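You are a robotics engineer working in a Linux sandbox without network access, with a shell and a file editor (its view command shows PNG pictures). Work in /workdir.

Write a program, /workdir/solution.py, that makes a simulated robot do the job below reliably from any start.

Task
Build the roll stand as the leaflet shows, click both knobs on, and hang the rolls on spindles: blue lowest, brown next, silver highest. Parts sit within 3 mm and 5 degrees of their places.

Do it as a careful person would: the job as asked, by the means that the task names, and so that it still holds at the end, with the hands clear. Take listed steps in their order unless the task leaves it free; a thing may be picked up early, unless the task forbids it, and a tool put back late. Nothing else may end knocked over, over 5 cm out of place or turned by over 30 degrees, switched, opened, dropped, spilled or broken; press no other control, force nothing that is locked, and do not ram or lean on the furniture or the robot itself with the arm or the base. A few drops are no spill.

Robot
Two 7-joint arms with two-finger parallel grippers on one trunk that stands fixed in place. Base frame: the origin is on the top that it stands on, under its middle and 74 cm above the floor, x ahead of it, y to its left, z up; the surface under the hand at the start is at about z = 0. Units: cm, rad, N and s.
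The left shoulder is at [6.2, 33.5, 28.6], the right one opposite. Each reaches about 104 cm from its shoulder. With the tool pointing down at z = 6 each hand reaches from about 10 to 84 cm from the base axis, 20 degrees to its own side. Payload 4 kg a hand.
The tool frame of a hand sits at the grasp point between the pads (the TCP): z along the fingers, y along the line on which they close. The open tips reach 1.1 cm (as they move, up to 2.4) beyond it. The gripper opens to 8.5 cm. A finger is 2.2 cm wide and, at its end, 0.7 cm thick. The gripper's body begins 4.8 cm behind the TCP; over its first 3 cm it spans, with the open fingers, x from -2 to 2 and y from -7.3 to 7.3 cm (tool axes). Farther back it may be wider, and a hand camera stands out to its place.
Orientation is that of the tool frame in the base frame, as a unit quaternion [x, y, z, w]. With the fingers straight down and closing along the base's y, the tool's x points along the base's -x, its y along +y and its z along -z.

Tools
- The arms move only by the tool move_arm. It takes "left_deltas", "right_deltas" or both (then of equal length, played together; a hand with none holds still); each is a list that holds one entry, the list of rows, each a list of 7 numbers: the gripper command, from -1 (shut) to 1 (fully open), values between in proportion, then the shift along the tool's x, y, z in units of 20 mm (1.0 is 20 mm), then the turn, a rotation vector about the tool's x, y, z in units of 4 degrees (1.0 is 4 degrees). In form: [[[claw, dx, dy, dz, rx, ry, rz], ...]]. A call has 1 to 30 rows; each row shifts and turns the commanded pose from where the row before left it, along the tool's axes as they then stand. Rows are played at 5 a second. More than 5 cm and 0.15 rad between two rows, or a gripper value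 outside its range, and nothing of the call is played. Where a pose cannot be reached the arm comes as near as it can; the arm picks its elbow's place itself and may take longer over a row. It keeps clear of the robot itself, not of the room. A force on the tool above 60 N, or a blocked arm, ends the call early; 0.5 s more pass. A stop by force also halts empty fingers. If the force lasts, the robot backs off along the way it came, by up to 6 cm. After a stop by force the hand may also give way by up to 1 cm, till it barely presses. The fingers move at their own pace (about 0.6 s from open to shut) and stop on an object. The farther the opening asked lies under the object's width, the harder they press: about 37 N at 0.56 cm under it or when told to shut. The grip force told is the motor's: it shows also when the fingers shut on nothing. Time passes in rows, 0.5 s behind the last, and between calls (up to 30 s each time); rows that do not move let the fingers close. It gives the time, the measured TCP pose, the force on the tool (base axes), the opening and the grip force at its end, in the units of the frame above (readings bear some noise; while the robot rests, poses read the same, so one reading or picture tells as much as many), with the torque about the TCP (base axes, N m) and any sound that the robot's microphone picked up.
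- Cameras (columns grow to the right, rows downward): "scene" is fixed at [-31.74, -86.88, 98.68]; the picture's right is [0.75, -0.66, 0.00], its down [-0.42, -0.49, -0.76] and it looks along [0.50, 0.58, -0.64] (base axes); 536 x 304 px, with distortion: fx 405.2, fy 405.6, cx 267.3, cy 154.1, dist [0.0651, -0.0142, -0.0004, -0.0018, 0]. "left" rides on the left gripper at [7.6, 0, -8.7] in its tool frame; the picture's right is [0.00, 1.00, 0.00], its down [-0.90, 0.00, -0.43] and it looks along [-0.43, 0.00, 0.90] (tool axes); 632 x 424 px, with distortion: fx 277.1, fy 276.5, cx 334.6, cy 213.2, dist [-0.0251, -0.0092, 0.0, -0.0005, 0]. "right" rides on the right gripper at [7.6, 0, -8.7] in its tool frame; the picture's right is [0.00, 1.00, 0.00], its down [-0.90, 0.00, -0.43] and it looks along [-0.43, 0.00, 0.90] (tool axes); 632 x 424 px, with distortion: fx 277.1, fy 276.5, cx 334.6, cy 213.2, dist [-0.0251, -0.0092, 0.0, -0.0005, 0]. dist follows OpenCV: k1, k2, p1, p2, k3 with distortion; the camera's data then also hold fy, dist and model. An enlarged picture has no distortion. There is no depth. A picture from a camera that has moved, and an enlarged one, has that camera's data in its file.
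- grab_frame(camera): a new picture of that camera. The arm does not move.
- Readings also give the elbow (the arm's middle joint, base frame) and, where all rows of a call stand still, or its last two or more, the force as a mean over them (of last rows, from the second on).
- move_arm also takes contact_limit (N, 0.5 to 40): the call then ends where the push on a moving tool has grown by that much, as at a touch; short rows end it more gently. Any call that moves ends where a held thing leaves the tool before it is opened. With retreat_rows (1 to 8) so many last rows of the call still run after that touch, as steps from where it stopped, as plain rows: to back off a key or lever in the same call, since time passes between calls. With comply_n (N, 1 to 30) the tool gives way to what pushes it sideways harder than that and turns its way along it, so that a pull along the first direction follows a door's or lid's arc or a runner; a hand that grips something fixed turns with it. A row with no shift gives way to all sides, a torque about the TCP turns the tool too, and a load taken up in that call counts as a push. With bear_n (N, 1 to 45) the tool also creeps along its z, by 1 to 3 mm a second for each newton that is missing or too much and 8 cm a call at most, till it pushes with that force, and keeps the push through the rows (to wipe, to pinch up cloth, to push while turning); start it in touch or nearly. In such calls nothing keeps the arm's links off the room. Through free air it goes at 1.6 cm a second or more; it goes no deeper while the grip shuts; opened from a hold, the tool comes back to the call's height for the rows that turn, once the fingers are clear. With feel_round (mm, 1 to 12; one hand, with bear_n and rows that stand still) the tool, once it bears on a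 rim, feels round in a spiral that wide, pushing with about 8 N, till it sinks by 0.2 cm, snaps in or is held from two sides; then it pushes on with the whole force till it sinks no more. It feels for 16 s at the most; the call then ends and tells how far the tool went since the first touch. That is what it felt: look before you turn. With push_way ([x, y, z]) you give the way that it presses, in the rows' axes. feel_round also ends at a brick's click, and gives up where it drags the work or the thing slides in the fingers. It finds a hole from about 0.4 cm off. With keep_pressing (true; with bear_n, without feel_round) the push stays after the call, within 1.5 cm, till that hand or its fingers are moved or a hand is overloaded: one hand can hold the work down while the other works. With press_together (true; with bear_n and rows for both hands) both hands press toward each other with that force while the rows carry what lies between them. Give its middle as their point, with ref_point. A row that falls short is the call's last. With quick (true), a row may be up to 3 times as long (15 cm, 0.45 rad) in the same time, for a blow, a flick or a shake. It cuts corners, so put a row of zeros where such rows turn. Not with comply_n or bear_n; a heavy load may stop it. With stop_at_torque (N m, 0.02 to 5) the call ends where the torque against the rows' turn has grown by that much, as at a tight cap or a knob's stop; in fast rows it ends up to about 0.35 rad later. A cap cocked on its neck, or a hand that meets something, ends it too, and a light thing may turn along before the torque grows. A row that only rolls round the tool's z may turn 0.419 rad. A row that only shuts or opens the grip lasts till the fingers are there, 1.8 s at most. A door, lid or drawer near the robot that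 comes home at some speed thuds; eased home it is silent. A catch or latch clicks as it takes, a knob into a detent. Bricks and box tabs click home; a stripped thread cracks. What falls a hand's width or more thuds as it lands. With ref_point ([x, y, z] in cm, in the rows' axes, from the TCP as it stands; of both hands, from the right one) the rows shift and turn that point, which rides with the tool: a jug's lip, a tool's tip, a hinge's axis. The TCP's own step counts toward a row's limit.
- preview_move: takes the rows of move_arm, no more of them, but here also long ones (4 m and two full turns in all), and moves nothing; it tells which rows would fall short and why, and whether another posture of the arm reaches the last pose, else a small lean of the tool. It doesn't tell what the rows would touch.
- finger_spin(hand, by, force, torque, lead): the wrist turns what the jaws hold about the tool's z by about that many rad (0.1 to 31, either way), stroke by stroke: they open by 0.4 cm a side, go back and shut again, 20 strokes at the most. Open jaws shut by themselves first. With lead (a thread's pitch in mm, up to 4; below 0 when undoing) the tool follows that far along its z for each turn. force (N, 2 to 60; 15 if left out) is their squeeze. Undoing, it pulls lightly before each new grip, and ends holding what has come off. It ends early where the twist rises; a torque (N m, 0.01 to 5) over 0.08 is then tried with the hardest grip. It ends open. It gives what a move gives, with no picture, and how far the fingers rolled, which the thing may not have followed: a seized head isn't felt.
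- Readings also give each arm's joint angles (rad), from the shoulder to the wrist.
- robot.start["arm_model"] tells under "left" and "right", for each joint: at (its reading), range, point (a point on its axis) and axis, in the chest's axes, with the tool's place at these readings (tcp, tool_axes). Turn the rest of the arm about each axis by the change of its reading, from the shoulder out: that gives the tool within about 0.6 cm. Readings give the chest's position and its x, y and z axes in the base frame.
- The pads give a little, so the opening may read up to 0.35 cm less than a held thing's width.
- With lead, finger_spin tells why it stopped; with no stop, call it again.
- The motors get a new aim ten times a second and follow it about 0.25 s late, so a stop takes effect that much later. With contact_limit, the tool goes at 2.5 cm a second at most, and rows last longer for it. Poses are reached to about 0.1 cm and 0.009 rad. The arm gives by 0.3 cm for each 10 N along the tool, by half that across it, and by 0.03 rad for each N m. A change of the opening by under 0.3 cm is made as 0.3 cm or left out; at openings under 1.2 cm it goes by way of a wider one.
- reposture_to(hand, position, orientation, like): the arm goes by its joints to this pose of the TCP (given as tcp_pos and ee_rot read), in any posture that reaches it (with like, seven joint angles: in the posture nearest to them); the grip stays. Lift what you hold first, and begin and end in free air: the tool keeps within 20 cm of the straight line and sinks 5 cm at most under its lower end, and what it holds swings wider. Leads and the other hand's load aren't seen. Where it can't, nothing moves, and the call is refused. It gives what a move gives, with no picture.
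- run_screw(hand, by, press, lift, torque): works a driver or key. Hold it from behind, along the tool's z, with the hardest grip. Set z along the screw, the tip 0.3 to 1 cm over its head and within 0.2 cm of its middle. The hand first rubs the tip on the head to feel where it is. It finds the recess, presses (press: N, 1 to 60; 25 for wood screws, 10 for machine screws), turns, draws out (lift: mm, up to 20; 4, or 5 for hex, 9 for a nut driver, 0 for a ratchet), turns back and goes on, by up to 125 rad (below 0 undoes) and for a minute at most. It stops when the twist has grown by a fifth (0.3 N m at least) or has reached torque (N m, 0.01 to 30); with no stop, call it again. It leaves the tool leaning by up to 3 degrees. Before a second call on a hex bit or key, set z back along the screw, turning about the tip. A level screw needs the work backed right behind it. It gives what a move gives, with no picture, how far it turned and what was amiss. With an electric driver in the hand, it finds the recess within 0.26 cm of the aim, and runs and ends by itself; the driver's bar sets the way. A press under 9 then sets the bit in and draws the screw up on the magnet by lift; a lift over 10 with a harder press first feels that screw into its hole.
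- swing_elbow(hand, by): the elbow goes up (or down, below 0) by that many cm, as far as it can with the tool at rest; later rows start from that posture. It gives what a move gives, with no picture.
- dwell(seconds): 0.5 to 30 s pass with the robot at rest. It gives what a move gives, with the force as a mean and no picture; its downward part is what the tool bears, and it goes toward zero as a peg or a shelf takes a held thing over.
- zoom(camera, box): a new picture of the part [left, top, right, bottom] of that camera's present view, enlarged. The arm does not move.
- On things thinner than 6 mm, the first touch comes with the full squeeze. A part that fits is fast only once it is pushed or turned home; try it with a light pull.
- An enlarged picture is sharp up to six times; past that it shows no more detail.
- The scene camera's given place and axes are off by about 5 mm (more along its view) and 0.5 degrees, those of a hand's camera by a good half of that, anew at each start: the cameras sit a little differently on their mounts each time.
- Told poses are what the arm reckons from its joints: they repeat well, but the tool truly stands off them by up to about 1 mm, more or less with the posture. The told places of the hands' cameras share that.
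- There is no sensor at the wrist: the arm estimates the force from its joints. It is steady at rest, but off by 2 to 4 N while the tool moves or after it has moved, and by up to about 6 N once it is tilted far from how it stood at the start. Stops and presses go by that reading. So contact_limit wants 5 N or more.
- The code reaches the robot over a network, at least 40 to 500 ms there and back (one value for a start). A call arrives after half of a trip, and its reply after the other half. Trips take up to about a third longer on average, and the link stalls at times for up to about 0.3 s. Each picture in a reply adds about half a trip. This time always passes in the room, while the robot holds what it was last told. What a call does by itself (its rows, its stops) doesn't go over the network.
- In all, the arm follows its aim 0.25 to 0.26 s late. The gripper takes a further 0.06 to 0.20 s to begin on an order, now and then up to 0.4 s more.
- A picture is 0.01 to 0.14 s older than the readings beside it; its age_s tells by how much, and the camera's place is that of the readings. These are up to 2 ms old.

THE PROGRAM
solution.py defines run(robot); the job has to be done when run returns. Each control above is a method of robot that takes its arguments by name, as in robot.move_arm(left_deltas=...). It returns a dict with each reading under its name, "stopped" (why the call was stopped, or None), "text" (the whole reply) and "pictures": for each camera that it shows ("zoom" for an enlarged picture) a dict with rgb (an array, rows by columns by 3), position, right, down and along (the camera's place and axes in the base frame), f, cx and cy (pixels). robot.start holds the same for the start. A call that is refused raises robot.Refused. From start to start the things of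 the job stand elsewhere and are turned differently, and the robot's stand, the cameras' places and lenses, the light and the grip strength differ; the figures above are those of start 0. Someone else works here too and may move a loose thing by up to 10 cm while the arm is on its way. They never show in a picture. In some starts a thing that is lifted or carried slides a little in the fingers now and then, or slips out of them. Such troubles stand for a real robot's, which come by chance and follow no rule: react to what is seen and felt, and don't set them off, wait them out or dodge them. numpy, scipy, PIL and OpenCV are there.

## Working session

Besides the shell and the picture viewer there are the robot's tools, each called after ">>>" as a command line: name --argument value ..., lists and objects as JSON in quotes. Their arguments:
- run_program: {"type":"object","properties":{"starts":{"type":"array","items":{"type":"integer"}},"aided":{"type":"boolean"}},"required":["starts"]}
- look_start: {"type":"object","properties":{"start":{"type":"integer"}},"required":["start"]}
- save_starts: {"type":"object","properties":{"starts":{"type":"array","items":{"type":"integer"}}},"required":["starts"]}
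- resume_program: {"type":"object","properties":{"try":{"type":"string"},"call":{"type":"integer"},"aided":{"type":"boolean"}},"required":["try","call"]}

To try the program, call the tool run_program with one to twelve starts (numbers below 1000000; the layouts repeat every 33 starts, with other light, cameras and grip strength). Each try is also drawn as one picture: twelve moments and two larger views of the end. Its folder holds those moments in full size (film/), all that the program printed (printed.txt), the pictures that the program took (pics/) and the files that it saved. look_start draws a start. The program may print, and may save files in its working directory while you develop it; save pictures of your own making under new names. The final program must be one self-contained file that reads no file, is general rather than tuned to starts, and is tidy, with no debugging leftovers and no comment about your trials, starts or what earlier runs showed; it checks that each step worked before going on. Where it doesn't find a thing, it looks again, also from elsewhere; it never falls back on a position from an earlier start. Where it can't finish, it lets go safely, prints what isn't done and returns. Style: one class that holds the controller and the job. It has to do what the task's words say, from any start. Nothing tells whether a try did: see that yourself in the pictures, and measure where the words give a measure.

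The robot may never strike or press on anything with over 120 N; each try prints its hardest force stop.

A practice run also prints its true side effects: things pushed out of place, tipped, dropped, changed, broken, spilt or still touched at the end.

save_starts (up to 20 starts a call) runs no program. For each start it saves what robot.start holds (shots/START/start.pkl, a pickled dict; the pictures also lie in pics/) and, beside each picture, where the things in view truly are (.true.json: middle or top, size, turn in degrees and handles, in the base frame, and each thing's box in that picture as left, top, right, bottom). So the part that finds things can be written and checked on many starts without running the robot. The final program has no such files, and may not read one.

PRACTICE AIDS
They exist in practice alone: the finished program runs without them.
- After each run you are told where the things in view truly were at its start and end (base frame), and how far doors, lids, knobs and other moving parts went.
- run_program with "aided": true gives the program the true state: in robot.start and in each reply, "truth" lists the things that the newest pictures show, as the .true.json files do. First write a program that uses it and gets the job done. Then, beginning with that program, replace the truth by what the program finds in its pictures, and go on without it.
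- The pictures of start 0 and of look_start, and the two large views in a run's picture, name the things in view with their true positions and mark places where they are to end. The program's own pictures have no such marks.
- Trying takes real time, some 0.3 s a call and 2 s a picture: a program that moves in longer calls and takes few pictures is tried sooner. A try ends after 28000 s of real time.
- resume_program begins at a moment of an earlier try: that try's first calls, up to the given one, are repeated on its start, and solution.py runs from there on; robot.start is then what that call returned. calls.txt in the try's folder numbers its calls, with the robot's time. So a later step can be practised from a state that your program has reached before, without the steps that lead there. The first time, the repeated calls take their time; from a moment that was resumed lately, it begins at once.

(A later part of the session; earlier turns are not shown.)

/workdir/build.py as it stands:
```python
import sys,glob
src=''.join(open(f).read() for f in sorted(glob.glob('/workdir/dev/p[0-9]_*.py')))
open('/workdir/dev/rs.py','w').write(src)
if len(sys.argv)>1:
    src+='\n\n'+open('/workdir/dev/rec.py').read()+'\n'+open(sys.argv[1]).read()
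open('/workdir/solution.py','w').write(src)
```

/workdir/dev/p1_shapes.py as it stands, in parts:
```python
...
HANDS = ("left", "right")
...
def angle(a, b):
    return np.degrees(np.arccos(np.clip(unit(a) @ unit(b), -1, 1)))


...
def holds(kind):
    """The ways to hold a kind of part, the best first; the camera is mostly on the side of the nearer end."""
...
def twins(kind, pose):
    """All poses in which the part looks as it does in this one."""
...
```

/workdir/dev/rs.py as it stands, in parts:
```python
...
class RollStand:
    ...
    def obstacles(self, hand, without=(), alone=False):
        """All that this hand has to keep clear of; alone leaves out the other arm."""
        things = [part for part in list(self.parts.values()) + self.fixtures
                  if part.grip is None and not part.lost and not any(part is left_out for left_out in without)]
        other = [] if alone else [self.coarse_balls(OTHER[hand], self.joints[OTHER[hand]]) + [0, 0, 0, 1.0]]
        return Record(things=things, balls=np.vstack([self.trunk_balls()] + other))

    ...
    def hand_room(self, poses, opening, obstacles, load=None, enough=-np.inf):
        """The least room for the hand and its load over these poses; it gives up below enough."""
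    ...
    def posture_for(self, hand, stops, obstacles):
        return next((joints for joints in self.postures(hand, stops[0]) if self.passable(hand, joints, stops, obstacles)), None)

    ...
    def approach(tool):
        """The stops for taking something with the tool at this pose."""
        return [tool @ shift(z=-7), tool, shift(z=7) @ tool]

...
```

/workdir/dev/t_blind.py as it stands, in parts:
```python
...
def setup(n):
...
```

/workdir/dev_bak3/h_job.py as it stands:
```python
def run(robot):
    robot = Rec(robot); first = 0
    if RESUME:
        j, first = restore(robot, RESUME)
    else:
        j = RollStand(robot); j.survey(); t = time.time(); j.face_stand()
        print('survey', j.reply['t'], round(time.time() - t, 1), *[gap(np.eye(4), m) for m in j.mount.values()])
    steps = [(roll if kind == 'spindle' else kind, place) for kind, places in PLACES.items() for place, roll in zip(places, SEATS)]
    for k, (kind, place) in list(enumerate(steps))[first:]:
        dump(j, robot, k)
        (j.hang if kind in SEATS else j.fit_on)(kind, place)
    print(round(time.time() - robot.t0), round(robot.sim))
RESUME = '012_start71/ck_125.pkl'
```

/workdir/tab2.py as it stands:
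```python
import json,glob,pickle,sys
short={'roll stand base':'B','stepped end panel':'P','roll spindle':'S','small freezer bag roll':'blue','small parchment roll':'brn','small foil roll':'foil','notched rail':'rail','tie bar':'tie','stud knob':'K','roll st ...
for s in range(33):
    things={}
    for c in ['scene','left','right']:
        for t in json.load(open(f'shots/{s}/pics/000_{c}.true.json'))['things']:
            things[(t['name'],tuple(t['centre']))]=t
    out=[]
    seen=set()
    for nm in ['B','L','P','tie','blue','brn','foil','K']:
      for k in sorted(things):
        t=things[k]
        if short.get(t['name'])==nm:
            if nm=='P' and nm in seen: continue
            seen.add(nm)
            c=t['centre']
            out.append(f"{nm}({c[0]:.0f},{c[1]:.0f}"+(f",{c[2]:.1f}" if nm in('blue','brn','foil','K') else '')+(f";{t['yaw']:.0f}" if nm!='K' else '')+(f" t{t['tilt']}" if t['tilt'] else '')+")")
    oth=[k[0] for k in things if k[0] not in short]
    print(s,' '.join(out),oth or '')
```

```bash
cd /workdir; cat dev/p6_job.py; cat dev/t_blind.py; cat dev/h_job.py; cat dev/rec.py
```

```text
    # ------------------------------------------------------------ building the stand

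    def stand(self):
        """The base, flat on the bench, with all that is in its place, as one body."""
        base, built = self.parts["base"], [part for part in self.parts.values() if part.place is not None]
        base.pose = levelled(base.pose)
        for part in built:
            part.pose = base.pose @ part.place
        return self.body([base] + built, (0.25, 0.25, 0.15, 0.15, 0.15, 0.6))

    def spare(self, kind):
        """The parts of a kind that are not in their places yet."""
        return [part for part in self.parts.values() if part.kind == kind and part.place is None]

    def goals(self, kind, place):
        """The poses in which to let go of a part for this place; a roll may sink the last bit by itself."""
        lifts = (0.3, 1.0, 1.7, 2.2, 2.5) if kind in SEATS else (0.0,)
        return [pose for lift in lifts for pose in twins(kind, shift(z=lift) @ self.parts["base"].pose @ place)]

    def take(self, kind, goals, hands=HANDS):
        """A part of this kind in one of the hands: the one that is there already, else the easiest to take.

        A panel that no hand can bring straight to its slot goes there by way of the other slot.
        """
        for part in self.spare(kind):
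            if self.holder(part):
                return part
        free = [hand for hand in hands if not self.holds[hand]]
        for parts in (self.spare(kind), [part for part in self.parts.values() if part.kind == kind == "panel" and part.place is not None]):
            if plans := [plan for part in parts if (plan := self.plan(part, goals, free))]:
                plan = min(plans, key=lambda plan: plan.cost)
                self.pick(plan)
                return plan.part
        raise Trouble(f"no hand can take the {kind}")

    def face_stand(self):
        """The base is alike both ways round; chooses the way in which the arms can best do the rest."""
        base, parts, ways = self.parts["base"], self.parts, []
        for pose in (base.pose, base.pose @ turn(Z, 180)):
            self.parts = {name: Record(**vars(part)) for name, part in parts.items()}
            self.parts["base"].pose, costs = pose, []
            for kind, places in PLACES.items():
                for part, place in zip(self.spare(kind), places):
                    plan = self.plan(part, self.goals(kind, place))
                    costs.append(plan.cost if plan else 8.0 if kind == "panel" else 20.0)
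                    part.pose = pose @ place
            ways.append((costs, pose))
        print("facing", *[np.round(costs, 1) for costs, _ in ways])  # DEV
        self.parts, (costs, base.pose) = parts, min(ways, key=lambda way: sum(way[0]))
        if costs[0] > costs[1]:
            self.steps[:2] = self.steps[1::-1]

    def aim(self, hand, part, place, offset):
        """Brings the part to this offset from its place on the stand; gives the tool's pose for the place itself."""
        base = self.parts["base"]
        for _ in range(3):
            last = base.pose
            views = self.sight(hand, bodies=[self.stand()])
            scores, seen = np.transpose([self.match(each, views) for each in self.stand().parts])
            print("  stand %.2f" % (scores @ seen / (seen.sum() + 1e-6)), end="")  # DEV
            if scores @ seen < 0.17 * (seen.sum() - 8) and not self.stand_checked:
                base.pose = last
                raise Trouble("the stand is not where it was")
            above = base.pose @ shift(*offset) @ place @ inverse(part.grip)
            off = gap(self.tool[hand], above)
            self.home_in(hand, above)
            if norm(off[:3]) < 0.3 and norm(off[3:]) < 1.0:
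                break
        return base.pose @ place @ inverse(part.grip)

    def press(self, hand, force, **options):
        """Bears straight down with this force for a moment."""
        self.play(hand, [self.tool[hand]] * 3, bear_n=force, push_way=(-self.tool[hand][2, :3]).tolist(), **options)

    def misfit(self, part, place):
        """How far, at most, any point of the part lies from where it belongs."""
        goal = self.parts["base"].pose @ place
        points = part.shape.points if part.shape.solids[0].span else np.outer(part.shape.points[:, 0], X)
        return norm(moved(part.pose, points) - moved(goal, points)).max()

    def overview(self, hand):
        """A view of the whole stand, from its front if the arm can get there."""
        base = self.parts["base"].pose
        return self.glance(hand, moved(base, 8 * Z), 28, 25, heading(base[:3, 1]) + np.array([0, 30, -30, 60, -60, 90, -90]))

    def amiss(self, parts, places, views):
        """Those of the parts that the views do not show in their places."""
        bodies = [self.stand()]
        for part, place in zip(parts, places):
            part.pose = self.parts["base"].pose @ place
            bodies.append(self.body([part], (0.15, 0.15, 0.3, 0.5, 0.5, 0.5)))
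        for body in bodies:
            self.snap(body, views)
        self.fit(bodies, views)
        for part, place in zip(parts, places):  # DEV
            print("  confirm", part.name, round(self.match(part, views)[0], 2), round(self.misfit(part, place), 2), gap(place, inverse(self.parts["base"].pose) @ part.pose))  # DEV
        return [part for part, place in zip(parts, places)
                if self.match(part, views)[0] < 0.5 * SURE[part.kind] or self.misfit(part, place) > 0.6]

    def confirm(self, hand, parts, places, views):
        """Checks that the parts which were let go sit in their places, in doubt also from further off; gives their offsets."""
        if self.amiss(parts, places, views) and self.amiss(parts, places, self.overview(hand) or views):
            for part in parts:
                part.lost = True
            raise Trouble(f"the {parts[0].name} does not sit in its place")
        offsets = np.array([(inverse(self.parts["base"].pose) @ part.pose - place)[:3, 3] for part, place in zip(parts, places)])
        for part, place in zip(parts, places):
            part.place = place
        self.stand()
        return offsets

    def fit_on(self, kind, place):
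        """Puts a part of the stand in its place."""
        if kind == "knob":
            self.set_up_knob(self.goals(kind, place))
        part = self.take(kind, self.goals(kind, place))
        hand, delivery = self.holder(part), partial(self.delivery, kind)
        goal = self.easiest(hand, part, self.goals(kind, place), inverse(part.grip), part.shape.width + RELEASE, delivery, self.joints[hand])[1]
        if goal is None:
            self.set_down(hand)
            raise Trouble(f"the {part.name} cannot be put in as it was held")
        place = inverse(self.parts["base"].pose) @ goal
        self.go(hand, delivery(goal @ inverse(part.grip)))
        target = self.aim(hand, part, place, ENTRIES[kind][-1])
        if kind == "knob":
            self.click_on(hand, part, target)
        else:
            height = self.lower(hand, target, 8)
            print("  lower", round(height, 2), self.reply[hand + "_force"], bool(self.reply["stopped"]))  # DEV
            if height > 0.5:
                self.press(hand, 12, feel_round=3)
                print("  feel", gap(target, self.tool[hand]))  # DEV
            self.sight(hand, bodies=[self.stand()])
            print("  misfit", round(self.misfit(part, place), 2))  # DEV
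            if self.misfit(part, place) > 0.75:
                raise Trouble(f"the {part.name} does not go in")
            self.release(hand)
        self.confirm(hand, [part], [place], [self.look(hand)])

    def detour(self, knob, goals):
        """A plan for setting a knob down a quarter turn nearer to upright, at best where it can be taken on to its stud."""
        last, base = knob.pose, self.parts["base"].pose
        stances = [turn(X, 0), turn(X, 180)] if last[2, 0] < -0.5 else [ON_END]
        for spot in [last[:3, 3]] + [moved(base, np.array([0, y, BASE_TOP + KNOB_HEIGHT / 2])) for y in (0, 3, -3)]:
            plan = self.plan(knob, [shift(*spot) @ turn(Z, yaw) @ stance for yaw in range(0, 360, 30) for stance in stances])
            if plan:
                knob.pose = plan.goal
                leads_on = self.plan(knob, goals) if len(stances) == 1 else self.detour(knob, goals)
                knob.pose = last
                if leads_on:
                    return plan
        return None

    def set_up_knob(self, goals):
        """Sees to it that a knob stands upright where a hand can take it straight to this stud."""
        for _ in range(4):
            knobs = sorted(self.spare("knob"), key=lambda knob: -knob.pose[2, 0])
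            if any(knob.pose[2, 0] > 0.8 and (self.holder(knob) or self.plan(knob, goals)) for knob in knobs):
                return
            for hand in HANDS:
                if self.holds[hand]:
                    self.set_down(hand)
            plan = next(filter(None, (self.detour(knob, goals) for knob in knobs)), None)
            if plan is None:
                break
            self.pick(plan)
            self.set_down(plan.hand, plan.goal)
            self.examine(plan.part)
        raise Trouble("no knob can be brought to its stud")

    def feel_for_stud(self, hand, target):
        """Touches down where the stud is likeliest to be until the bore goes over it; a near miss sinks a little into the bevel."""
        odds, misfits, levels = -0.5 * norm(NEARBY / 0.16) ** 2, 0.0, []
        for _ in range(20):
            trial = shift(*NEARBY[np.argmax(odds - misfits)]) @ target
            self.home_in(hand, shift(z=1.6) @ trial)
            height = self.lower(hand, trial, 6, 0.0)
            print(f"  ({(self.tool[hand] - target)[:2, 3]} {height:.2f})", end="")  # DEV
            if height < 0.6:
                return shift(z=-height) @ self.tool[hand]
            away = norm(NEARBY - (self.tool[hand] - target)[:2, 3])
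            odds += np.log(1 - 0.9 * np.exp(-(away / 0.1) ** 4))
            levels.append(height + 0.13 / (1 + (away / 0.19) ** 6))
            misfits = 0.5 * len(levels) * np.var(levels, 0) / 0.06 ** 2
        raise Trouble("the knob does not find its stud")

    def click_on(self, hand, knob, target):
        """Pushes the knob down its stud until it snaps, if need be with the finger tips on its top."""
        self.heard = ""
        seated = self.feel_for_stud(hand, target)
        self.lower(hand, seated, 30, 1.2)
        print("  push", gap(seated, self.tool[hand])[2], self.reply[hand + "_force"], self.heard)  # DEV
        top = moved(seated @ knob.grip, KNOB_HEIGHT / 2 * X)
        self.release(hand)
        if "snap" not in self.heard:
            away = self.tool[hand]
            pressing = shift(*top - moved(away, tip_depth(0) * Z)) @ away
            self.fingers(hand, 0)
            self.move(hand, shift(z=2) @ pressing)
            self.lower(hand, pressing, 38, 1.3)
            print("  press", gap(pressing, self.tool[hand])[2], self.reply[hand + "_force"], self.heard)  # DEV
            self.play(hand, line([self.tool[hand], shift(z=2) @ pressing, away], 1.5))
            self.fingers(hand, knob.shape.width + RELEASE)
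        if "snap" not in self.heard:
            knob.lost = True
            raise Trouble("the knob did not click")

    # ------------------------------------------------------------ hanging the rolls

    def carrying_way(self, hand, roll, place, start, joints, obstacles):
        """Where to let go of the roll, and tool poses that lead there from the start with it kept level; or None."""
        hold, delivery, opening = inverse(roll.grip), partial(self.delivery, roll.kind), roll.shape.width + RELEASE
        load = moved(roll.grip, np.vstack([SHAPES[kind].points[::12] for kind in ("spindle", roll.kind)]))
        goals = self.goals(roll.kind, place)
        choices = [choice for side in (1, -1)
                   for choice in self.choices(hand, roll, [goal for goal in goals if side * goal[:3, 0] @ goals[0][:3, 0] > 0],
                                              hold, opening, delivery, joints)]
        for _, goal, _ in sorted(choices, key=lambda choice: choice[0]):
            stops = delivery(goal @ hold)
            for way in level_ways(start, stops[0] @ roll.grip):
                way = [pose @ hold for pose in way]
                if self.hand_room(way, opening, obstacles, load, 1.0) >= 1.0 and self.passable(hand, joints, way + stops[1:], obstacles):
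                    return goal, way + stops[1:]
        return None

    def meeting(self, roll, spindle, place):
        """A posture and the further stops for each hand, which bring the spindle into the roll high above the stand."""
        hand, other = self.holder(spindle), self.holder(roll)
        side = 1 if other == "left" else -1
        obstacles = {each: self.obstacles(each, alone=True) for each in HANDS}
        for flip, yaw, y, x in itertools.product((0, 180), (0, 20, -20, 40, -40), (16, 6, 26), (34, 42, 28)):
            pose = shift(x, side * y, 25) @ turn(Z, 90 * side + yaw)
            stops = [pose @ shift(*offset) @ inverse(spindle.grip) for offset in (ASIDE, ALONGSIDE, ASIDE, BEFORE, (0, 0, 0))]
            stops.append(stops[-1] @ shift(z=-7))
            joints, pose = self.posture_for(hand, stops, obstacles[hand]), pose @ turn(Z, flip)
            for posture in self.postures(other, pose @ inverse(roll.grip))[:3] if joints is not None else []:
                near = np.vstack([self.arm_balls(hand, each) for each in self.follow(hand, joints, line(stops, 3.0))[::-4]])
                if apart(near, self.arm_balls(other, posture)) > 3:
                    if found := self.carrying_way(other, roll, place, pose, posture, obstacles[other]):
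                        return {other: (posture, found[1]), hand: (joints, stops[1:])}
        raise Trouble(f"the hands cannot bring a spindle and the {roll.name} roll together")

    def thread(self, roll, spindle, place):
        """Pushes the spindle through the roll until both ends stand out alike, and leaves it lying there."""
        hand, other = self.holder(spindle), self.holder(roll)
        ways = self.meeting(roll, spindle, place)
        self.make_way(other, [ways[other][0]])
        for each in (other, hand):
            self.travel(each, *ways[each], alone=True)

        def tool_at(*offset):
            axis = roll.pose[:3, 0] * np.sign(roll.pose[:3, 0] @ spindle.pose[:3, 0])
            return frame(axis, spindle.pose[:3, 1], roll.pose[:3, 3]) @ shift(*offset) @ inverse(spindle.grip)

        self.move(hand, tool_at(*ALONGSIDE))
        for _ in range(2):
            views = self.sight(other, hand)
        self.move(hand, tool_at(*ASIDE), tool_at(*BEFORE))
        self.home_in(hand, tool_at(*BEFORE))
        before = self.match(roll, [self.look(other)])[0]
        stopped = self.play(hand, line([self.tool[hand], tool_at(*BEGUN)], 0.5), contact_limit=7)
        after = self.match(roll, [self.look(other)])[0]
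        print("  begun", round(before, 2), round(after, 2), stopped)  # DEV
        if stopped or after < 0.8 * before or self.play(hand, line([self.tool[hand], tool_at(0, 0, 0)], 1.0), contact_limit=8):
            self.move(hand, tool_at(*BEFORE), step=1.0)
            raise Trouble("the spindle does not go into the roll")
        self.sight(other, hand)
        print("  thread", gap(tool_at(0, 0, 0) @ spindle.grip, spindle.pose), self.reply[hand + "_force"])  # DEV
        short = roll.pose[:3, 0] @ (roll.pose[:3, 3] - spindle.pose[:3, 3])
        if abs(short) > 0.25:
            self.move(hand, shift(*short * roll.pose[:3, 0]) @ self.tool[hand])
        self.release(hand)
        self.holds[other].append(spindle)
        spindle.grip = spindle.taken = roll.taken = roll.grip
        spindle.pose = roll.pose
        self.look(hand)  # DEV

    def hang(self, kind, place):
        """Puts a spindle through a roll, and lays it in its notches."""
        roll = self.take(kind, self.goals(kind, place))
        hand = self.holder(roll)
        spindle = self.take("spindle", [], [OTHER[hand]])
        if self.holder(spindle) != hand:
            self.thread(roll, spindle, place)
        found = self.carrying_way(hand, roll, place, roll.pose, self.joints[hand], self.obstacles(hand, alone=True))
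        if found is None:
            raise Trouble(f"no level way for the {kind} roll")
        goal, stops = found
        goal = inverse(self.parts["base"].pose) @ goal
        print("  hang", np.round(angle(stops[-1][:3, 2], -Z)), round(goal[2, 3] - place[2, 3], 1), self.reply["t"])  # DEV
        self.make_way(hand, self.follow(hand, self.joints[hand], line(stops, 3.0))[::-4])
        self.move(hand, *stops[1:-3], step=2.5)
        height = self.lower(hand, self.aim(hand, roll, goal, ENTRIES[kind][-1]), 7, 0.0)
        self.sight(hand, bodies=[self.stand()])
        print("  lower", round(height, 2), self.reply[hand + "_force"], bool(self.reply["stopped"]), round(self.misfit(roll, goal), 2))  # DEV
        if self.misfit(roll, goal) > 0.9:
            raise Trouble(f"the {kind} roll's spindle does not go into its notches")
        self.release(hand)
        place = frame(goal[:3, 0], goal[:3, 1], place[:3, 3])
        self.centre(hand, [roll, spindle], [place, shift(z=SAG) @ place])

    def centre(self, hand, parts, places):
        """Checks a roll and its spindle on the stand, and slides them along the notches while they are off the middle."""
        for last_look in (False, False, True):
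            off = self.confirm(hand, parts, places, [self.look(hand)] + self.overview(hand))[:, 0]
            if last_look or abs(off).max() < 0.18 or abs(off.mean()) < 0.1 or not (plan := self.plan(parts[1], [])):
                return
            hand = plan.hand
            self.seize(plan)
            self.play(hand, line([self.tool[hand], shift(*-off.mean() * self.parts["base"].pose[:3, 0]) @ self.tool[hand]], 0.1), contact_limit=8)
            self.release(hand)

    # ------------------------------------------------------------ the job

    def remaining(self):
        """The steps that are not done yet, in the leaflet's order."""
        filled = [part.place[:3, 3] for part in self.parts.values() if part.place is not None]
        return [(kind, place) for kind, place in self.steps if not any(norm(at - place[:3, 3]) < 0.1 for at in filled)]

    def recover(self):
        """Takes the hands out of the work, and finds out where things are now."""
        for hand in HANDS:
            self.withdraw(hand)
        self.find_stand()
        for part in self.parts.values():
            if part.lost:
                self.find_again(part)

    def step(self, kind, place, tries=5):
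        """Does one step, and after a trouble tries it again."""
        self.stand_checked = False
        for attempt in range(tries):
            try:
                if attempt:
                    self.recover()
                return self.hang(kind, place) if kind in SEATS else self.fit_on(kind, place)
            except Trouble as trouble:
                print(f"Trouble: {trouble}.")
        raise Trouble(f"the {kind} could not be put in its place")

    def leave(self):
        """Sets down what the hands still hold, and takes them clear."""
        for hand in HANDS:
            try:
                self.withdraw(hand)
                if self.holds[hand]:
                    self.set_down(hand)
            except Trouble as trouble:
                print(f"Trouble: {trouble}.")

    def work(self):
        try:
            self.survey()
            self.face_stand()
            for _ in range(len(self.steps) + 2):
                if self.remaining():
                    self.step(*self.remaining()[0])
            if self.remaining():
                raise Trouble("the panels cannot both be brought to their slots")
            print("The stand is built and the three rolls hang on it.")
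        except Trouble as trouble:
            print(f"Giving up: {trouble}. Not in place: {', '.join(kind for kind, _ in self.remaining())}.")
        self.leave()
"""Kinematic dry run of the whole job on the true layouts, without pictures."""
from util import *
import json, glob, time, io, contextlib, traceback
from multiprocessing import Pool
class Fake:
    class Refused(Exception): pass
    def __init__(s,start): s.start=start; s.t=0; s.rep=0; s.least=(9,'')
    def bind(s,j): s.j=j; s.q={h:j.joints[h].copy() for h in HANDS}; s.w={h:8.5 for h in HANDS}
    def reply(s,stopped=None):
        o={'stopped':stopped,'t':round(s.t),'text':'chest axes'+' '*70}
        for h in HANDS:
            P=s.j.forward(h,s.q[h])[0]; o[h+'_joint angles']=s.q[h].tolist(); o[h+'_tcp_pos']=P[:3,3].tolist(); o[h+'_ee_rot']=Rotation.from_matrix(P[:3,:3]).as_quat().tolist(); o[h+'_grip_width']=s.w[h]; o[h+'_force']=[0,0,0]; o[h+'_grasp_force']=10.0; o['heard']='snap'
        return o
    def move_arm(s,**k):
        for h in HANDS:
            if h+'_deltas' in k:
                P=s.j.forward(h,s.q[h])[0]; rows=k[h+'_deltas'][0]; assert len(rows)<=30
                for r in rows:
                    st=np.array(r[1:])*[2,2,2,4,4,4]; assert norm(st[:3])<=5 and norm(st[3:])<=8.59,(st,)
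                    P=P@motion(st); q=s.j.settle(h,s.q[h],P); a=s.j.arms[h]
                    if q is None or np.any(q<a.low-.06) or np.any(q>a.high+.03): return s.reply('joint limit')
                    s.q[h]=q; s.t+=.2
                w=(rows[-1][0]+1)*4.25
                if w<.01:
                    near=min(s.j.parts.values(),key=lambda p:distance(p.shape,moved(inverse(p.pose),moved(P,np.array([[0,0,1.3]]))))[0]-(.7 if p.kind in SEATS else 0)*1)
                    w=s.w[h] if s.j.holds[h] else near.shape.width
                s.w[h]=w; s.t+=.7
        return s.reply()
    def reposture_to(s,hand,like,**k):
        s.t+=np.abs(s.q[hand]-like).max()/.35; s.rep+=1; s.q[hand]=np.array(like); return s.reply()
    def dwell(s,**k): return s.reply()
class Blind(RollStand):
    def look(s,h): return Record(pose=s.tool[h]@s.camera[h])
    def snap(s,*a,**k): pass
    def examine(s,p): pass
    def fit(s,*a,**k): pass
    def match(s,*a,**k): return 1.0,100
    def clasp(s,hand,part): s.asked[hand]=part.shape.width; s.play(hand,[s.tool[hand]]); return True
    def lower(s,hand,target,force,beyond=0): s.play(hand,line([s.tool[hand],target],.25)); return 0.0
def truth(n):
    things=[]
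    for f in glob.glob(f'/workdir/shots/{n}/pics/*.true.json'):
        for t in json.load(open(f))['things']:
            if not any(t['name']==u['name'] and t['centre']==u['centre'] for u in things): things.append(t)
    return things
def setup(n):
    start=pickle.load(open(f'/workdir/shots/{n}/start.pkl','rb')); r=Fake(start); j=Blind(r); r.bind(j); count={}
    for t in truth(n):
        k,P=truepose(t)
        if 'draining' in t['name']:
            k='left tray' if t['size'][2]>3 else 'right tray'; P=shift(*t['centre'][:2],0)@turn(Z,t['yaw']+90)
        if k is None: continue
        if k in SEATS and 0<t['tilt']<8 and t['foot_top_z'][1]-t['foot_top_z'][0]>t['size'][1]+.3:
            rise=np.degrees(np.arcsin((t['foot_top_z'][1]-t['foot_top_z'][0]-t['size'][1])/20)); tray=[u for u in truth(n) if 'draining' in u['name'] and u['size'][2]>3]
            toward=P[:3,0]@(np.array(tray[0]['centre'])-P[:3,3]) if tray else 1
            P=P@turn(Y,-rise*np.sign(toward))
        if k=='knob' and t['tilt']==90: P=shift(*t['centre'])@turn(Z,t['yaw'])
        if k=='knob' and t['tilt']==180: P=P@turn(Z,180)
        count[k]=count.get(k,0)+1; name=f'{k} {count[k]}' if k in('panel','knob','spindle') else k
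        j.parts[name]=j.new_part(k,P,name)
    for k,c,at in (('knob',1,(18,-20)),('knob',2,(12,-10)),('silver',1,None)):
        if count.get(k,0)<c:
            name=f'{k} {c}' if at else k; j.parts[name]=j.new_part(k,shift(*at,1.05)@ON_END if at else shift(13,9,1.75)@turn(Z,60),name)
    for k,y in (('left tray',1),('right tray',-1)):
        if k not in j.parts: j.parts[k]=j.new_part(k,(j.parts['brown'].pose@shift(0,-3.3,-3.9) if y>0 else j.parts['tie'].pose@shift(0,-7.6,-2.3))@turn(Z,90))
    left,right=(j.parts[name].pose[:3,3] for name in('left tray','right tray')); leaflet=unit(np.array([-26.5,0,19.3]))
    j.limits=[(Z,0.0),(-X,-right[0]-38),(-Y,-max((left[1]+right[1])/2+56,left[1]+21)),(leaflet,leaflet[0]*(right[0]+15))]
    return r,j
def one(n):
    out=io.StringIO(); t=time.time(); r=Fake(None)
    with contextlib.redirect_stdout(out):
        try:
            r,j=setup(n); j.face_stand()
            for _ in range(12):
                for kind,place in j.remaining()[:1]: (j.hang if kind in SEATS else j.fit_on)(kind,place)
            res='OK'
        except Trouble as e: res='TROUBLE '+str(e); print(traceback.format_exc(),{h:(j.tool[h][:3,3],j.joints[h]) for h in HANDS})
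        except Exception: res=traceback.format_exc()[-700:]
    L=out.getvalue().splitlines(); open(f'/tmp/blind_{n}.txt','w').write(out.getvalue())
    brief=' '.join(l.split()[0][:2]+l.split()[1][0].upper()+str(round(float(l.split()[2]),1)) for l in L if l.split()[0] in SHAPES)
    return f"{n} {res} t={r.t:.0f} rep={r.rep} cpu={time.time()-t:.0f} | {brief} | {[' '.join(l.split()[1:3]) for l in L if l.startswith('  hang')]}"
if __name__=='__main__':
    ns=[int(a) for a in sys.argv[1:]] or range(33)
    with Pool(2) as p:
        for s in p.imap(one,ns): print(s,flush=True)
def run(robot):
    robot = Rec(robot)
    if RESUME:
        j, _ = restore(robot, RESUME); j.survey = j.face_stand = lambda: None
    else:
        j = RollStand(robot)
    step = j.step
    def logged(*a):
        dump(j, robot, 0); print('#', robot.n, a[0]); step(*a)
    j.step = logged
    j.work()
    print(round(time.time() - robot.t0), round(robot.sim), j.reply['t'])
RESUME = None
import pickle, time, traceback
np.set_printoptions(precision=2, suppress=True, linewidth=200)
class Rec:
    def __init__(s, r):
        s._r = r; s.start = r.start; s.Refused = r.Refused; s.f = open('log.pkl', 'wb'); s.t0 = time.time(); s.sim = 0; s.n = 0
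        s.put('start', {}, r.start)
    def put(s, n, k, o):
        if isinstance(o, dict):
            o = dict(o); o['pictures'] = {c: {a: (cv2.imencode('.png', b)[1] if a == 'rgb' else b) for a, b in p.items()} for c, p in o.get('pictures', {}).items()}
        pickle.dump((n, k, o), s.f); s.f.flush()
    def __getattr__(s, n):
        def f(**k):
            t = time.time()
            try:
                o = getattr(s._r, n)(**k)
            except s.Refused as e:
                s.put(n, k, str(e)); raise
            s.sim += time.time() - t; s.n += 1
            s.put(n, k, o)
            return o
        return f
def dump(j, robot, k):
    pickle.dump((k, {a: b for a, b in vars(j).items() if a not in ("robot", "look", "sight", "step", "survey", "face_stand")}), open(f'ck_{robot.n}.pkl', 'wb'))
def restore(robot, path):
    k, d = pickle.load(open('/workdir/runs/' + path, 'rb')); j = RollStand.__new__(RollStand); vars(j).update(d); j.robot = robot
    for p in j.parts.values(): p.shape = SHAPES[p.kind]
    vars(j).setdefault("heard", ""); robot.n = int(path.split('_')[-1][:-4])
    return j, k
def truth_check(j, robot):
    look = j.look
    def f(hand):
        o = robot.grab_frame(camera=hand); view = j.new_view(hand, o['pictures'][hand]); j.truth = o.get('truth', []); return view
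    j.look = f; sight = j.sight
    def g(hand, *a, **k):
        r = sight(hand, *a, **k); compare(j); return r
    j.sight = g
def compare(j):
    things = j.truth if isinstance(j.truth, list) else j.truth.get('things', [])
    for p in j.holds['left'] + j.holds['right']:
        word = dict(silver='foil', brown='parch', blue='freezer').get(p.kind, p.kind)
        for t in things:
            if word in t['name'] and norm(np.array(t['centre']) - p.pose[:3, 3]) < 4:
                rise = t['foot_top_z'][1] - t['foot_top_z'][0] - t['size'][1]
                print('    T', p.kind, p.pose[:3, 3] - t['centre'], 'rise %.2f est %.2f' % (rise, p.pose[2, 0] * t['size'][0]))
```

View /workdir/start0/pics/000_scene.png

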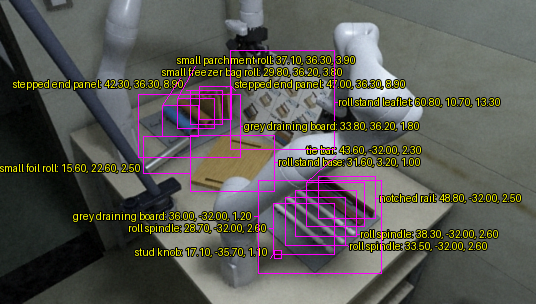

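```bash
cd /workdir; nproc; free -g; cat /tmp/blind_4.txt | tail -30; echo; cat /tmp/blind_30.txt | tail -30; python3 tab2.py
```

```text
2
               total        used        free      shared  buff/cache   available
Mem:               3           0           3           0           0           3
Swap:              0           0           0
 pick brown right [0. 0. 0. 0. 0. 0.] 1.0 100
  hand [0. 0. 0. 0. 0.] 1.00
spindle left 4.7 269
 pick spindle 2 left [0. 0. 0. 0. 0. 0.] 1.0 100
  hand [0. 0. 0. 0. 0.] 1.00
  hand [0. 0. 0. 0. 0.] 1.00 [0. 0. 0. 0. 0.] 1.00
  hand [0. 0. 0. 0. 0.] 1.00 [0. 0. 0. 0. 0.] 1.00
  begun 1.0 1.0 None
  hand [0. 0. 0. 0. 0.] 1.00 [0. 0. 0. 0. 0.] 1.00
  thread [ 0.    -0.013 -0.005  0.    -0.001  0.001] [0, 0, 0]
  hang 35.0 0.3 320
  hand [0. 0. 0. 0. 0.] 1.00 [0. 0. 0. 0. 0.] 1.00
  stand 1.00  hand [0. 0. 0. 0. 0.] 1.00 [0. 0. 0. 0. 0.] 1.00
  stand 1.00  hand [0. 0. 0. 0. 0.] 1.00 [0. 0. 0. 0. 0.] 1.00
  lower 0.0 [0, 0, 0] False 0.0
  confirm brown 1.0 0.0 [ 0.  0. -0.  0.  0. -0.]
  confirm spindle 2 1.0 0.0 [ 0.  0. -0.  0.  0. -0.]
blue right 4.05 337
 pick blue right [0. 0. 0. 0. 0. 0.] 1.0 100
  hand [0. 0. 0. 0. 0.] 1.00
Traceback (most recent call last):
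  File "/workdir/dev/t_blind.py", line 75, in one
    for kind,place in j.remaining()[:1]: (j.hang if kind in SEATS else j.fit_on)(kind,place)
                                         ~~~~~~~~~~~~~~~~~~~~~~~~~~~~~~~~~~~~~~~^^^^^^^^^^^^
  File "/workdir/dev/rs.py", line 1770, in hang
    spindle = self.take("spindle", [], [OTHER[hand]])
  File "/workdir/dev/rs.py", line 1522, in take
    raise Trouble(f"no hand can take the {kind}")
rs.Trouble: no hand can take the spindle
 {'left': (array([22.  , 28.78, 30.  ]), array([ 0.22 , -0.34 , -0.019,  2.145, -0.007,  1.336,  1.334])), 'right': (array([32.338,  7.481, 11.666]), array([ 1.007,  0.836, -0.131,  1.282,  0.221,  1.365, -1.298]))}

knob left 3.39 134
 pick knob 2 left [0. 0. 0. 0. 0. 0.] 1.0 100
  hand [0. 0. 0. 0. 0.] 1.00
  hand [0. 0. 0. 0. 0.] 1.00 [0. 0. 0. 0. 0.] 1.00
  stand 1.00  hand [0. 0. 0. 0. 0.] 1.00 [0. 0. 0. 0. 0.] 1.00
  stand 1.00  ([-0.002  0.   ] 0.00)  push 0.0 [0, 0, 0] snapsnapsnap
  confirm knob 2 1.0 0.0 [ 0.  0. -0.  0.  0.  0.]
silver left 6.48 170
Traceback (most recent call last):
  File "/workdir/dev/t_blind.py", line 75, in one
    for kind,place in j.remaining()[:1]: (j.hang if kind in SEATS else j.fit_on)(kind,place)
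                                         ~~~~~~~~~~~~~~~~~~~~~~~~~~~~~~~~~~~~~~~^^^^^^^^^^^^
  File "/workdir/dev/rs.py", line 1768, in hang
    roll = self.take(kind, self.goals(kind, place))
  File "/workdir/dev/rs.py", line 1520, in take
    self.pick(plan)
    ~~~~~~~~~^^^^^^
  File "/workdir/dev/rs.py", line 1421, in pick
    self.seize(plan)
    ~~~~~~~~~~^^^^^^
  File "/workdir/dev/rs.py", line 1396, in seize
    self.go(hand, self.approach(part.pose @ plan.hold), [part])
    ~~~~~~~^^^^^^^^^^^^^^^^^^^^^^^^^^^^^^^^^^^^^^^^^^^^^^^^^^^^
  File "/workdir/dev/rs.py", line 968, in go
    self.travel(hand, posture, stops[1:])
    ~~~~~~~~~~~^^^^^^^^^^^^^^^^^^^^^^^^^^
  File "/workdir/dev/rs.py", line 908, in travel
    raise Trouble(f"no clear way for the {hand} arm")
rs.Trouble: no clear way for the left arm
 {'left': (array([18.572,  5.331, 25.556]), array([ 0.62 , -0.035, -0.718,  2.101,  0.248,  0.944,  1.984])), 'right': (array([ 43.983, -65.988,  30.001]), array([-0.915,  0.502, -0.34 ,  1.247,  0.163,  1.419,  2.161]))}
0 B(32,3;-151) L(61,11;-91) P(42,36;-90) tie(44,-32;-90) blue(30,36,3.8;-90) brn(37,36,3.9;-90) foil(16,23,2.5;-171 t4) K(17,-36,1.1) 
1 B(27,19;-92) L(63,23;-91) P(41,52;-99) tie(44,-13;-90) blue(28,54,3.8;-99) brn(36,53,3.9;-99) foil(13,51,2.3;111 t6) K(12,-11,1.1) K(21,-6,2.1) 
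2 B(30,14;62) L(63,10;-90) P(43,49;-92) tie(44,-22;-90) blue(31,49,3.8;-92) brn(38,49,3.9;-92) foil(14,47,2.4;-171 t4) K(9,-6,1.1) K(23,-18,2.1) 
3 B(32,-3;83) L(58,-4;-91) P(37,35;-87) tie(39,-37;-90) blue(25,34,3.8;-87) brn(32,34,3.9;-87) foil(11,22,2.5;-175 t4) K(4,-45,1.1) 
4 B(34,-12;91) L(62,-10;-90) P(38,21;-98) tie(42,-43;-91) blue(31,7,3.0;174) brn(33,22,3.9;-98) foil(8,18,2.4;151 t4) K(12,-27,1.1) K(13,-39,1.1) 
5 B(37,14;-96) L(62,12;-90) P(44,45;-90) tie(44,-22;-90) blue(32,45,3.8;-90) brn(39,45,3.9;-90) foil(17,50,1.7;-89) K(15,-20,1.1) K(16,-7,1.1) 
6 B(29,22;-6) L(63,21;-90) P(44,57;-90) tie(44,-12;-90) blue(32,48,3.7;-88 t6) brn(39,57,3.9;-90) foil(15,47,1.7;101) K(7,-17,1.1) K(15,-14,1.1) 
7 B(25,-4;-91) L(57,-7;-90) P(38,32;-86) tie(38,-35;-91) blue(25,31,3.8;-86) brn(32,32,3.9;-86) foil(8,19,2.3;-28 t4) K(18,-41,2.1) 
8 B(30,-1;-88) L(58,1;-89) P(39,32;-88) tie(39,-37;-90) blue(26,32,3.8;-88) brn(34,32,3.9;-88) foil(11,21,2.4;-12 t4) 
9 B(32,-10;173) L(63,-6;-90) P(38,23;-86) tie(44,-42;-90) blue(26,22,3.8;-86) brn(33,23,3.9;-86) foil(10,21,2.4;18 t4) K(14,-38,1.1) K(25,-28,2.1) 
10 B(34,11;-96) L(62,12;-90) P(42,44;-98) tie(42,-25;-93) blue(30,46,3.8;-98) brn(37,45,3.9;-98) foil(14,49,2.4;16 t4) K(15,-11,1.1) K(22,-28,2.1) 
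11 B(33,11;-1) L(63,9;-90) P(41,48;-93) tie(44,-22;-90) blue(29,49,3.8;-93) brn(36,49,3.9;-93) foil(17,37,2.7;-71) K(8,-16,1.1) K(10,-8,1.1) 
12 B(29,11;98) L(63,12;-89) P(40,52;-71) tie(44,-22;-90) blue(28,48,3.8;-71) brn(35,50,3.9;-71) foil(7,48,1.8;-72 t84) K(5,-20,1.1) K(11,-9,1.1) 
13 B(34,6;178) L(62,6;-90) P(41,39;-94) tie(44,-27;-89) blue(29,40,3.8;-94) brn(36,39,3.9;-94) foil(22,40,3.5;-94) K(17,-12,1.1) K(22,-35,2.1) 
14 B(37,20;-6) L(62,22;-90) P(41,53;-99) tie(44,-12;-90) blue(29,55,3.8;-99) brn(36,54,3.9;-99) foil(12,54,2.3;-63 t5) K(19,-18,1.0 t90) K(23,-11,2.1) 
15 B(38,10;-92) L(62,13;-91) P(40,42;-89) tie(43,-26;-91) blue(16,55,3.0;16 t121) brn(35,42,3.9;-89) foil(20,29,3.0;83 t6) K(14,-16,1.1) K(21,-23,2.1) 
16 B(31,21;-12) L(62,22;-90) P(38,57;-88) tie(43,-11;-92) blue(25,56,3.8;-88) brn(32,56,3.9;-88) foil(11,50,2.4;60 t6) K(10,-14,1.1) K(24,-1,2.1) 
17 B(36,22;-89) L(62,22;-90) P(44,55;-90) tie(44,-11;-89) blue(32,55,3.8;-90) brn(39,55,3.9;-90) foil(14,50,1.7;115) K(10,2,1.1) K(17,1,1.1 t180) 
18 B(35,7;-84) L(62,6;-90) P(44,40;-90) tie(44,-28;-91) blue(32,49,3.6;-93 t6) brn(39,40,3.9;-90) foil(16,27,1.7;96) K(13,-28,1.1) K(18,-21,1.1) 
19 B(37,2;-78) L(63,5;-89) P(44,35;-90) tie(44,-32;-90) blue(32,35,3.8;-90) brn(39,35,3.9;-90) foil(19,42,1.7;-90) K(17,-21,1.1) K(22,-36,2.1) 
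20 B(29,12;-161) L(63,5;-89) P(44,45;-90) tie(44,-22;-90) blue(32,45,3.8;-90) brn(39,45,3.9;-90) foil(16,38,1.7;-93) K(19,-7,1.1) 
21 B(33,21;24) L(62,22;-90) P(44,55;-87) tie(44,-12;-90) blue(31,54,3.8;-87) brn(38,54,3.9;-87) foil(14,51,1.7;-83) K(12,-11,1.1) K(24,-2,2.1) 
22 B(28,20;-15) L(62,22;-90) P(42,53;-87) tie(44,-12;-90) blue(30,52,3.8;-87) brn(37,53,3.9;-87) foil(17,54,2.6;152 t5) K(17,3,1.1) K(18,-7,1.1) 
23 B(27,-2;-4) L(63,-3;-90) P(41,36;-80) tie(44,-32;-90) blue(29,33,3.8;-80) brn(36,35,3.9;-80) foil(17,12,1.7;10 t120) K(18,-20,1.1) K(21,-27,2.1) 
24 B(36,-6;4) L(62,2;-90) P(42,35;-85) tie(43,-36;-89) blue(30,34,3.8;-85) brn(37,35,3.9;-85) foil(15,21,2.4;4 t4) K(16,-34,1.1) K(22,-22,2.1) 
25 B(30,-11;168) L(62,-8;-90) P(42,28;-87) tie(44,-42;-90) blue(30,27,3.8;-87) brn(37,28,3.9;-87) foil(16,16,2.5;152 t5) K(16,-36,1.1) K(22,-41,2.1) 
26 B(28,23;-178) L(62,22;-90) P(41,60;-82) tie(44,-12;-90) blue(29,59,3.8;-82) brn(36,60,3.9;-82) foil(12,48,2.3;-130 t4) K(12,1,1.1) K(19,3,1.0 t90) 
27 B(33,-8;-2) L(62,-8;-90) P(44,25;-90) tie(43,-43;-91) blue(32,25,3.8;-90) brn(39,25,3.9;-90) K(15,-32,1.1) K(17,-40,1.1) 
28 B(30,23;-102) L(63,22;-89) P(44,55;-90) tie(43,-10;-87) blue(32,55,3.8;-90) brn(39,55,3.9;-90) foil(14,52,1.7;-98) K(6,-11,1.1) K(22,5,1.0 t90) 
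29 B(30,13;84) L(61,17;-89) P(42,45;-92) tie(44,-22;-90) blue(29,46,3.8;-92) brn(37,46,3.9;-92) foil(22,46,3.5;-92) K(9,-23,1.1) K(15,-11,1.1) 
30 B(34,10;-18) L(62,14;-90) P(39,46;-95) tie(43,-25;-89) blue(26,46,3.8;-95) brn(33,46,3.9;-95) foil(8,44,2.3;9 t3) K(5,-23,1.1) K(22,-10,2.1) 
31 B(30,10;3) L(63,11;-91) P(43,44;-83) tie(44,-22;-90) blue(30,42,3.8;-83) brn(38,43,3.9;-83) foil(15,44,2.4;171 t4) K(11,-16,1.1) K(17,-10,1.1) 
32 B(35,-11;-175) L(62,-8;-90) P(40,28;-77) tie(44,-44;-89) blue(28,25,3.8;-77) brn(35,27,3.9;-77) foil(15,17,2.4;-119 t6) K(17,-35,1.1) K(22,-47,2.1) 
```

```bash
cd /workdir; python3 build.py dev/h_job.py; cd dev; sed -i 's/if l.split()\[0\] in SHAPES)/if len(l.split())==4 and l.split()[0] in SHAPES and l.split()[1] in HANDS)/' t_blind.py; cat > t_det.py <<'EOF'
from t_blind import *
n=int(sys.argv[1]); r,j=setup(n)
k=[p for p in j.parts.values() if p.kind=='knob' and p.pose[2,0]<.8][0]
print(k.pose)
for hand in HANDS:
  obst=j.obstacles(hand,[k],alone=True)
  for cost,hold,op in holds('knob'):
    best=[]
    for pose in twins('knob',k.pose):
        tool=pose@hold
        if angle(tool[:3,2],-Z)<60:
            best.append((round(angle(tool[:3,2],-Z)),round(j.hand_room([tool],op,obst),2),round(j.hand_room([tool],2.1,obst),2),j.posture_for(hand,j.approach(tool),obst) is not None))
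    print(hand,round(cost,1),np.round(hold[:3,2],2),best[:4])
EOF
OMP_NUM_THREADS=1 python3 t_det.py 26 | tail -28
```

```text
left 2.7 [-0.87  0.    0.5 ] []
left 2.7 [-0.87  0.   -0.5 ] []
left 3.0 [-0.71  0.    0.71] [(52, np.float64(-1.59), np.float64(-1.2), False), (45, np.float64(-0.62), np.float64(-0.62), False), (52, np.float64(-1.59), np.float64(-1.45), False)]
left 3.0 [-0.71  0.   -0.71] [(45, np.float64(-0.39), np.float64(-0.51), False), (52, np.float64(-1.59), np.float64(-1.2), False), (52, np.float64(-1.59), np.float64(-1.2), False)]
left 3.7 [-0.71  0.    0.71] [(52, np.float64(-1.59), np.float64(-1.2), False), (45, np.float64(-0.62), np.float64(-0.62), False), (52, np.float64(-1.59), np.float64(-1.34), False)]
left 3.7 [-0.71  0.   -0.71] [(45, np.float64(-0.39), np.float64(-0.51), False), (52, np.float64(-1.59), np.float64(-1.2), False), (52, np.float64(-1.59), np.float64(-1.2), False)]
left 4.0 [-0.71  0.   -0.71] [(45, np.float64(0.25), np.float64(0.12), False), (52, np.float64(-1.04), np.float64(-0.65), False), (52, np.float64(-1.04), np.float64(-0.65), False)]
left 4.0 [-0.71  0.    0.71] [(52, np.float64(-1.04), np.float64(-0.65), False), (45, np.float64(0.02), np.float64(0.02), False), (52, np.float64(-1.04), np.float64(-0.87), False)]
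left 4.0 [ 0.71  0.   -0.71] [(45, np.float64(-0.53), np.float64(-0.1), True), (52, np.float64(-1.04), np.float64(-1.0), True), (52, np.float64(-1.04), np.float64(-0.65), False)]
left 4.0 [0.71 0.   0.71] [(52, np.float64(-1.04), np.float64(-0.65), False), (45, np.float64(-0.53), np.float64(-0.1), True), (52, np.float64(-1.04), np.float64(-1.0), True)]
right 0.0 [-1.  0.  0.] []
right 0.7 [-1.  0.  0.] []
right 1.0 [-0.97  0.    0.26] []
right 1.0 [-0.97  0.   -0.26] []
right 1.7 [-0.97  0.    0.26] []
right 1.7 [-0.97  0.   -0.26] []
right 2.0 [-0.87  0.    0.5 ] []
right 2.0 [-0.87  0.   -0.5 ] []
right 2.7 [-0.87  0.    0.5 ] []
right 2.7 [-0.87  0.   -0.5 ] []
right 3.0 [-0.71  0.    0.71] [(52, np.float64(-1.59), np.float64(-1.2), False), (45, np.float64(-0.62), np.float64(-0.62), False), (52, np.float64(-1.59), np.float64(-1.45), False)]
right 3.0 [-0.71  0.   -0.71] [(45, np.float64(-0.39), np.float64(-0.51), False), (52, np.float64(-1.59), np.float64(-1.2), False), (52, np.float64(-1.59), np.float64(-1.2), False)]
right 3.7 [-0.71  0.    0.71] [(52, np.float64(-1.59), np.float64(-1.2), False), (45, np.float64(-0.62), np.float64(-0.62), False), (52, np.float64(-1.59), np.float64(-1.34), False)]
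right 3.7 [-0.71  0.   -0.71] [(45, np.float64(-0.39), np.float64(-0.51), False), (52, np.float64(-1.59), np.float64(-1.2), False), (52, np.float64(-1.59), np.float64(-1.2), False)]
right 4.0 [-0.71  0.   -0.71] [(45, np.float64(0.25), np.float64(0.12), False), (52, np.float64(-1.04), np.float64(-0.65), False), (52, np.float64(-1.04), np.float64(-0.65), False)]
right 4.0 [-0.71  0.    0.71] [(52, np.float64(-1.04), np.float64(-0.65), False), (45, np.float64(0.02), np.float64(0.02), False), (52, np.float64(-1.04), np.float64(-0.87), False)]
right 4.0 [ 0.71  0.   -0.71] [(45, np.float64(-0.53), np.float64(-0.1), False), (52, np.float64(-1.04), np.float64(-1.0), True), (52, np.float64(-1.04), np.float64(-0.65), False)]
right 4.0 [0.71 0.   0.71] [(52, np.float64(-1.04), np.float64(-0.65), False), (45, np.float64(-0.53), np.float64(-0.1), False), (52, np.float64(-1.04), np.float64(-1.0), True)]
```

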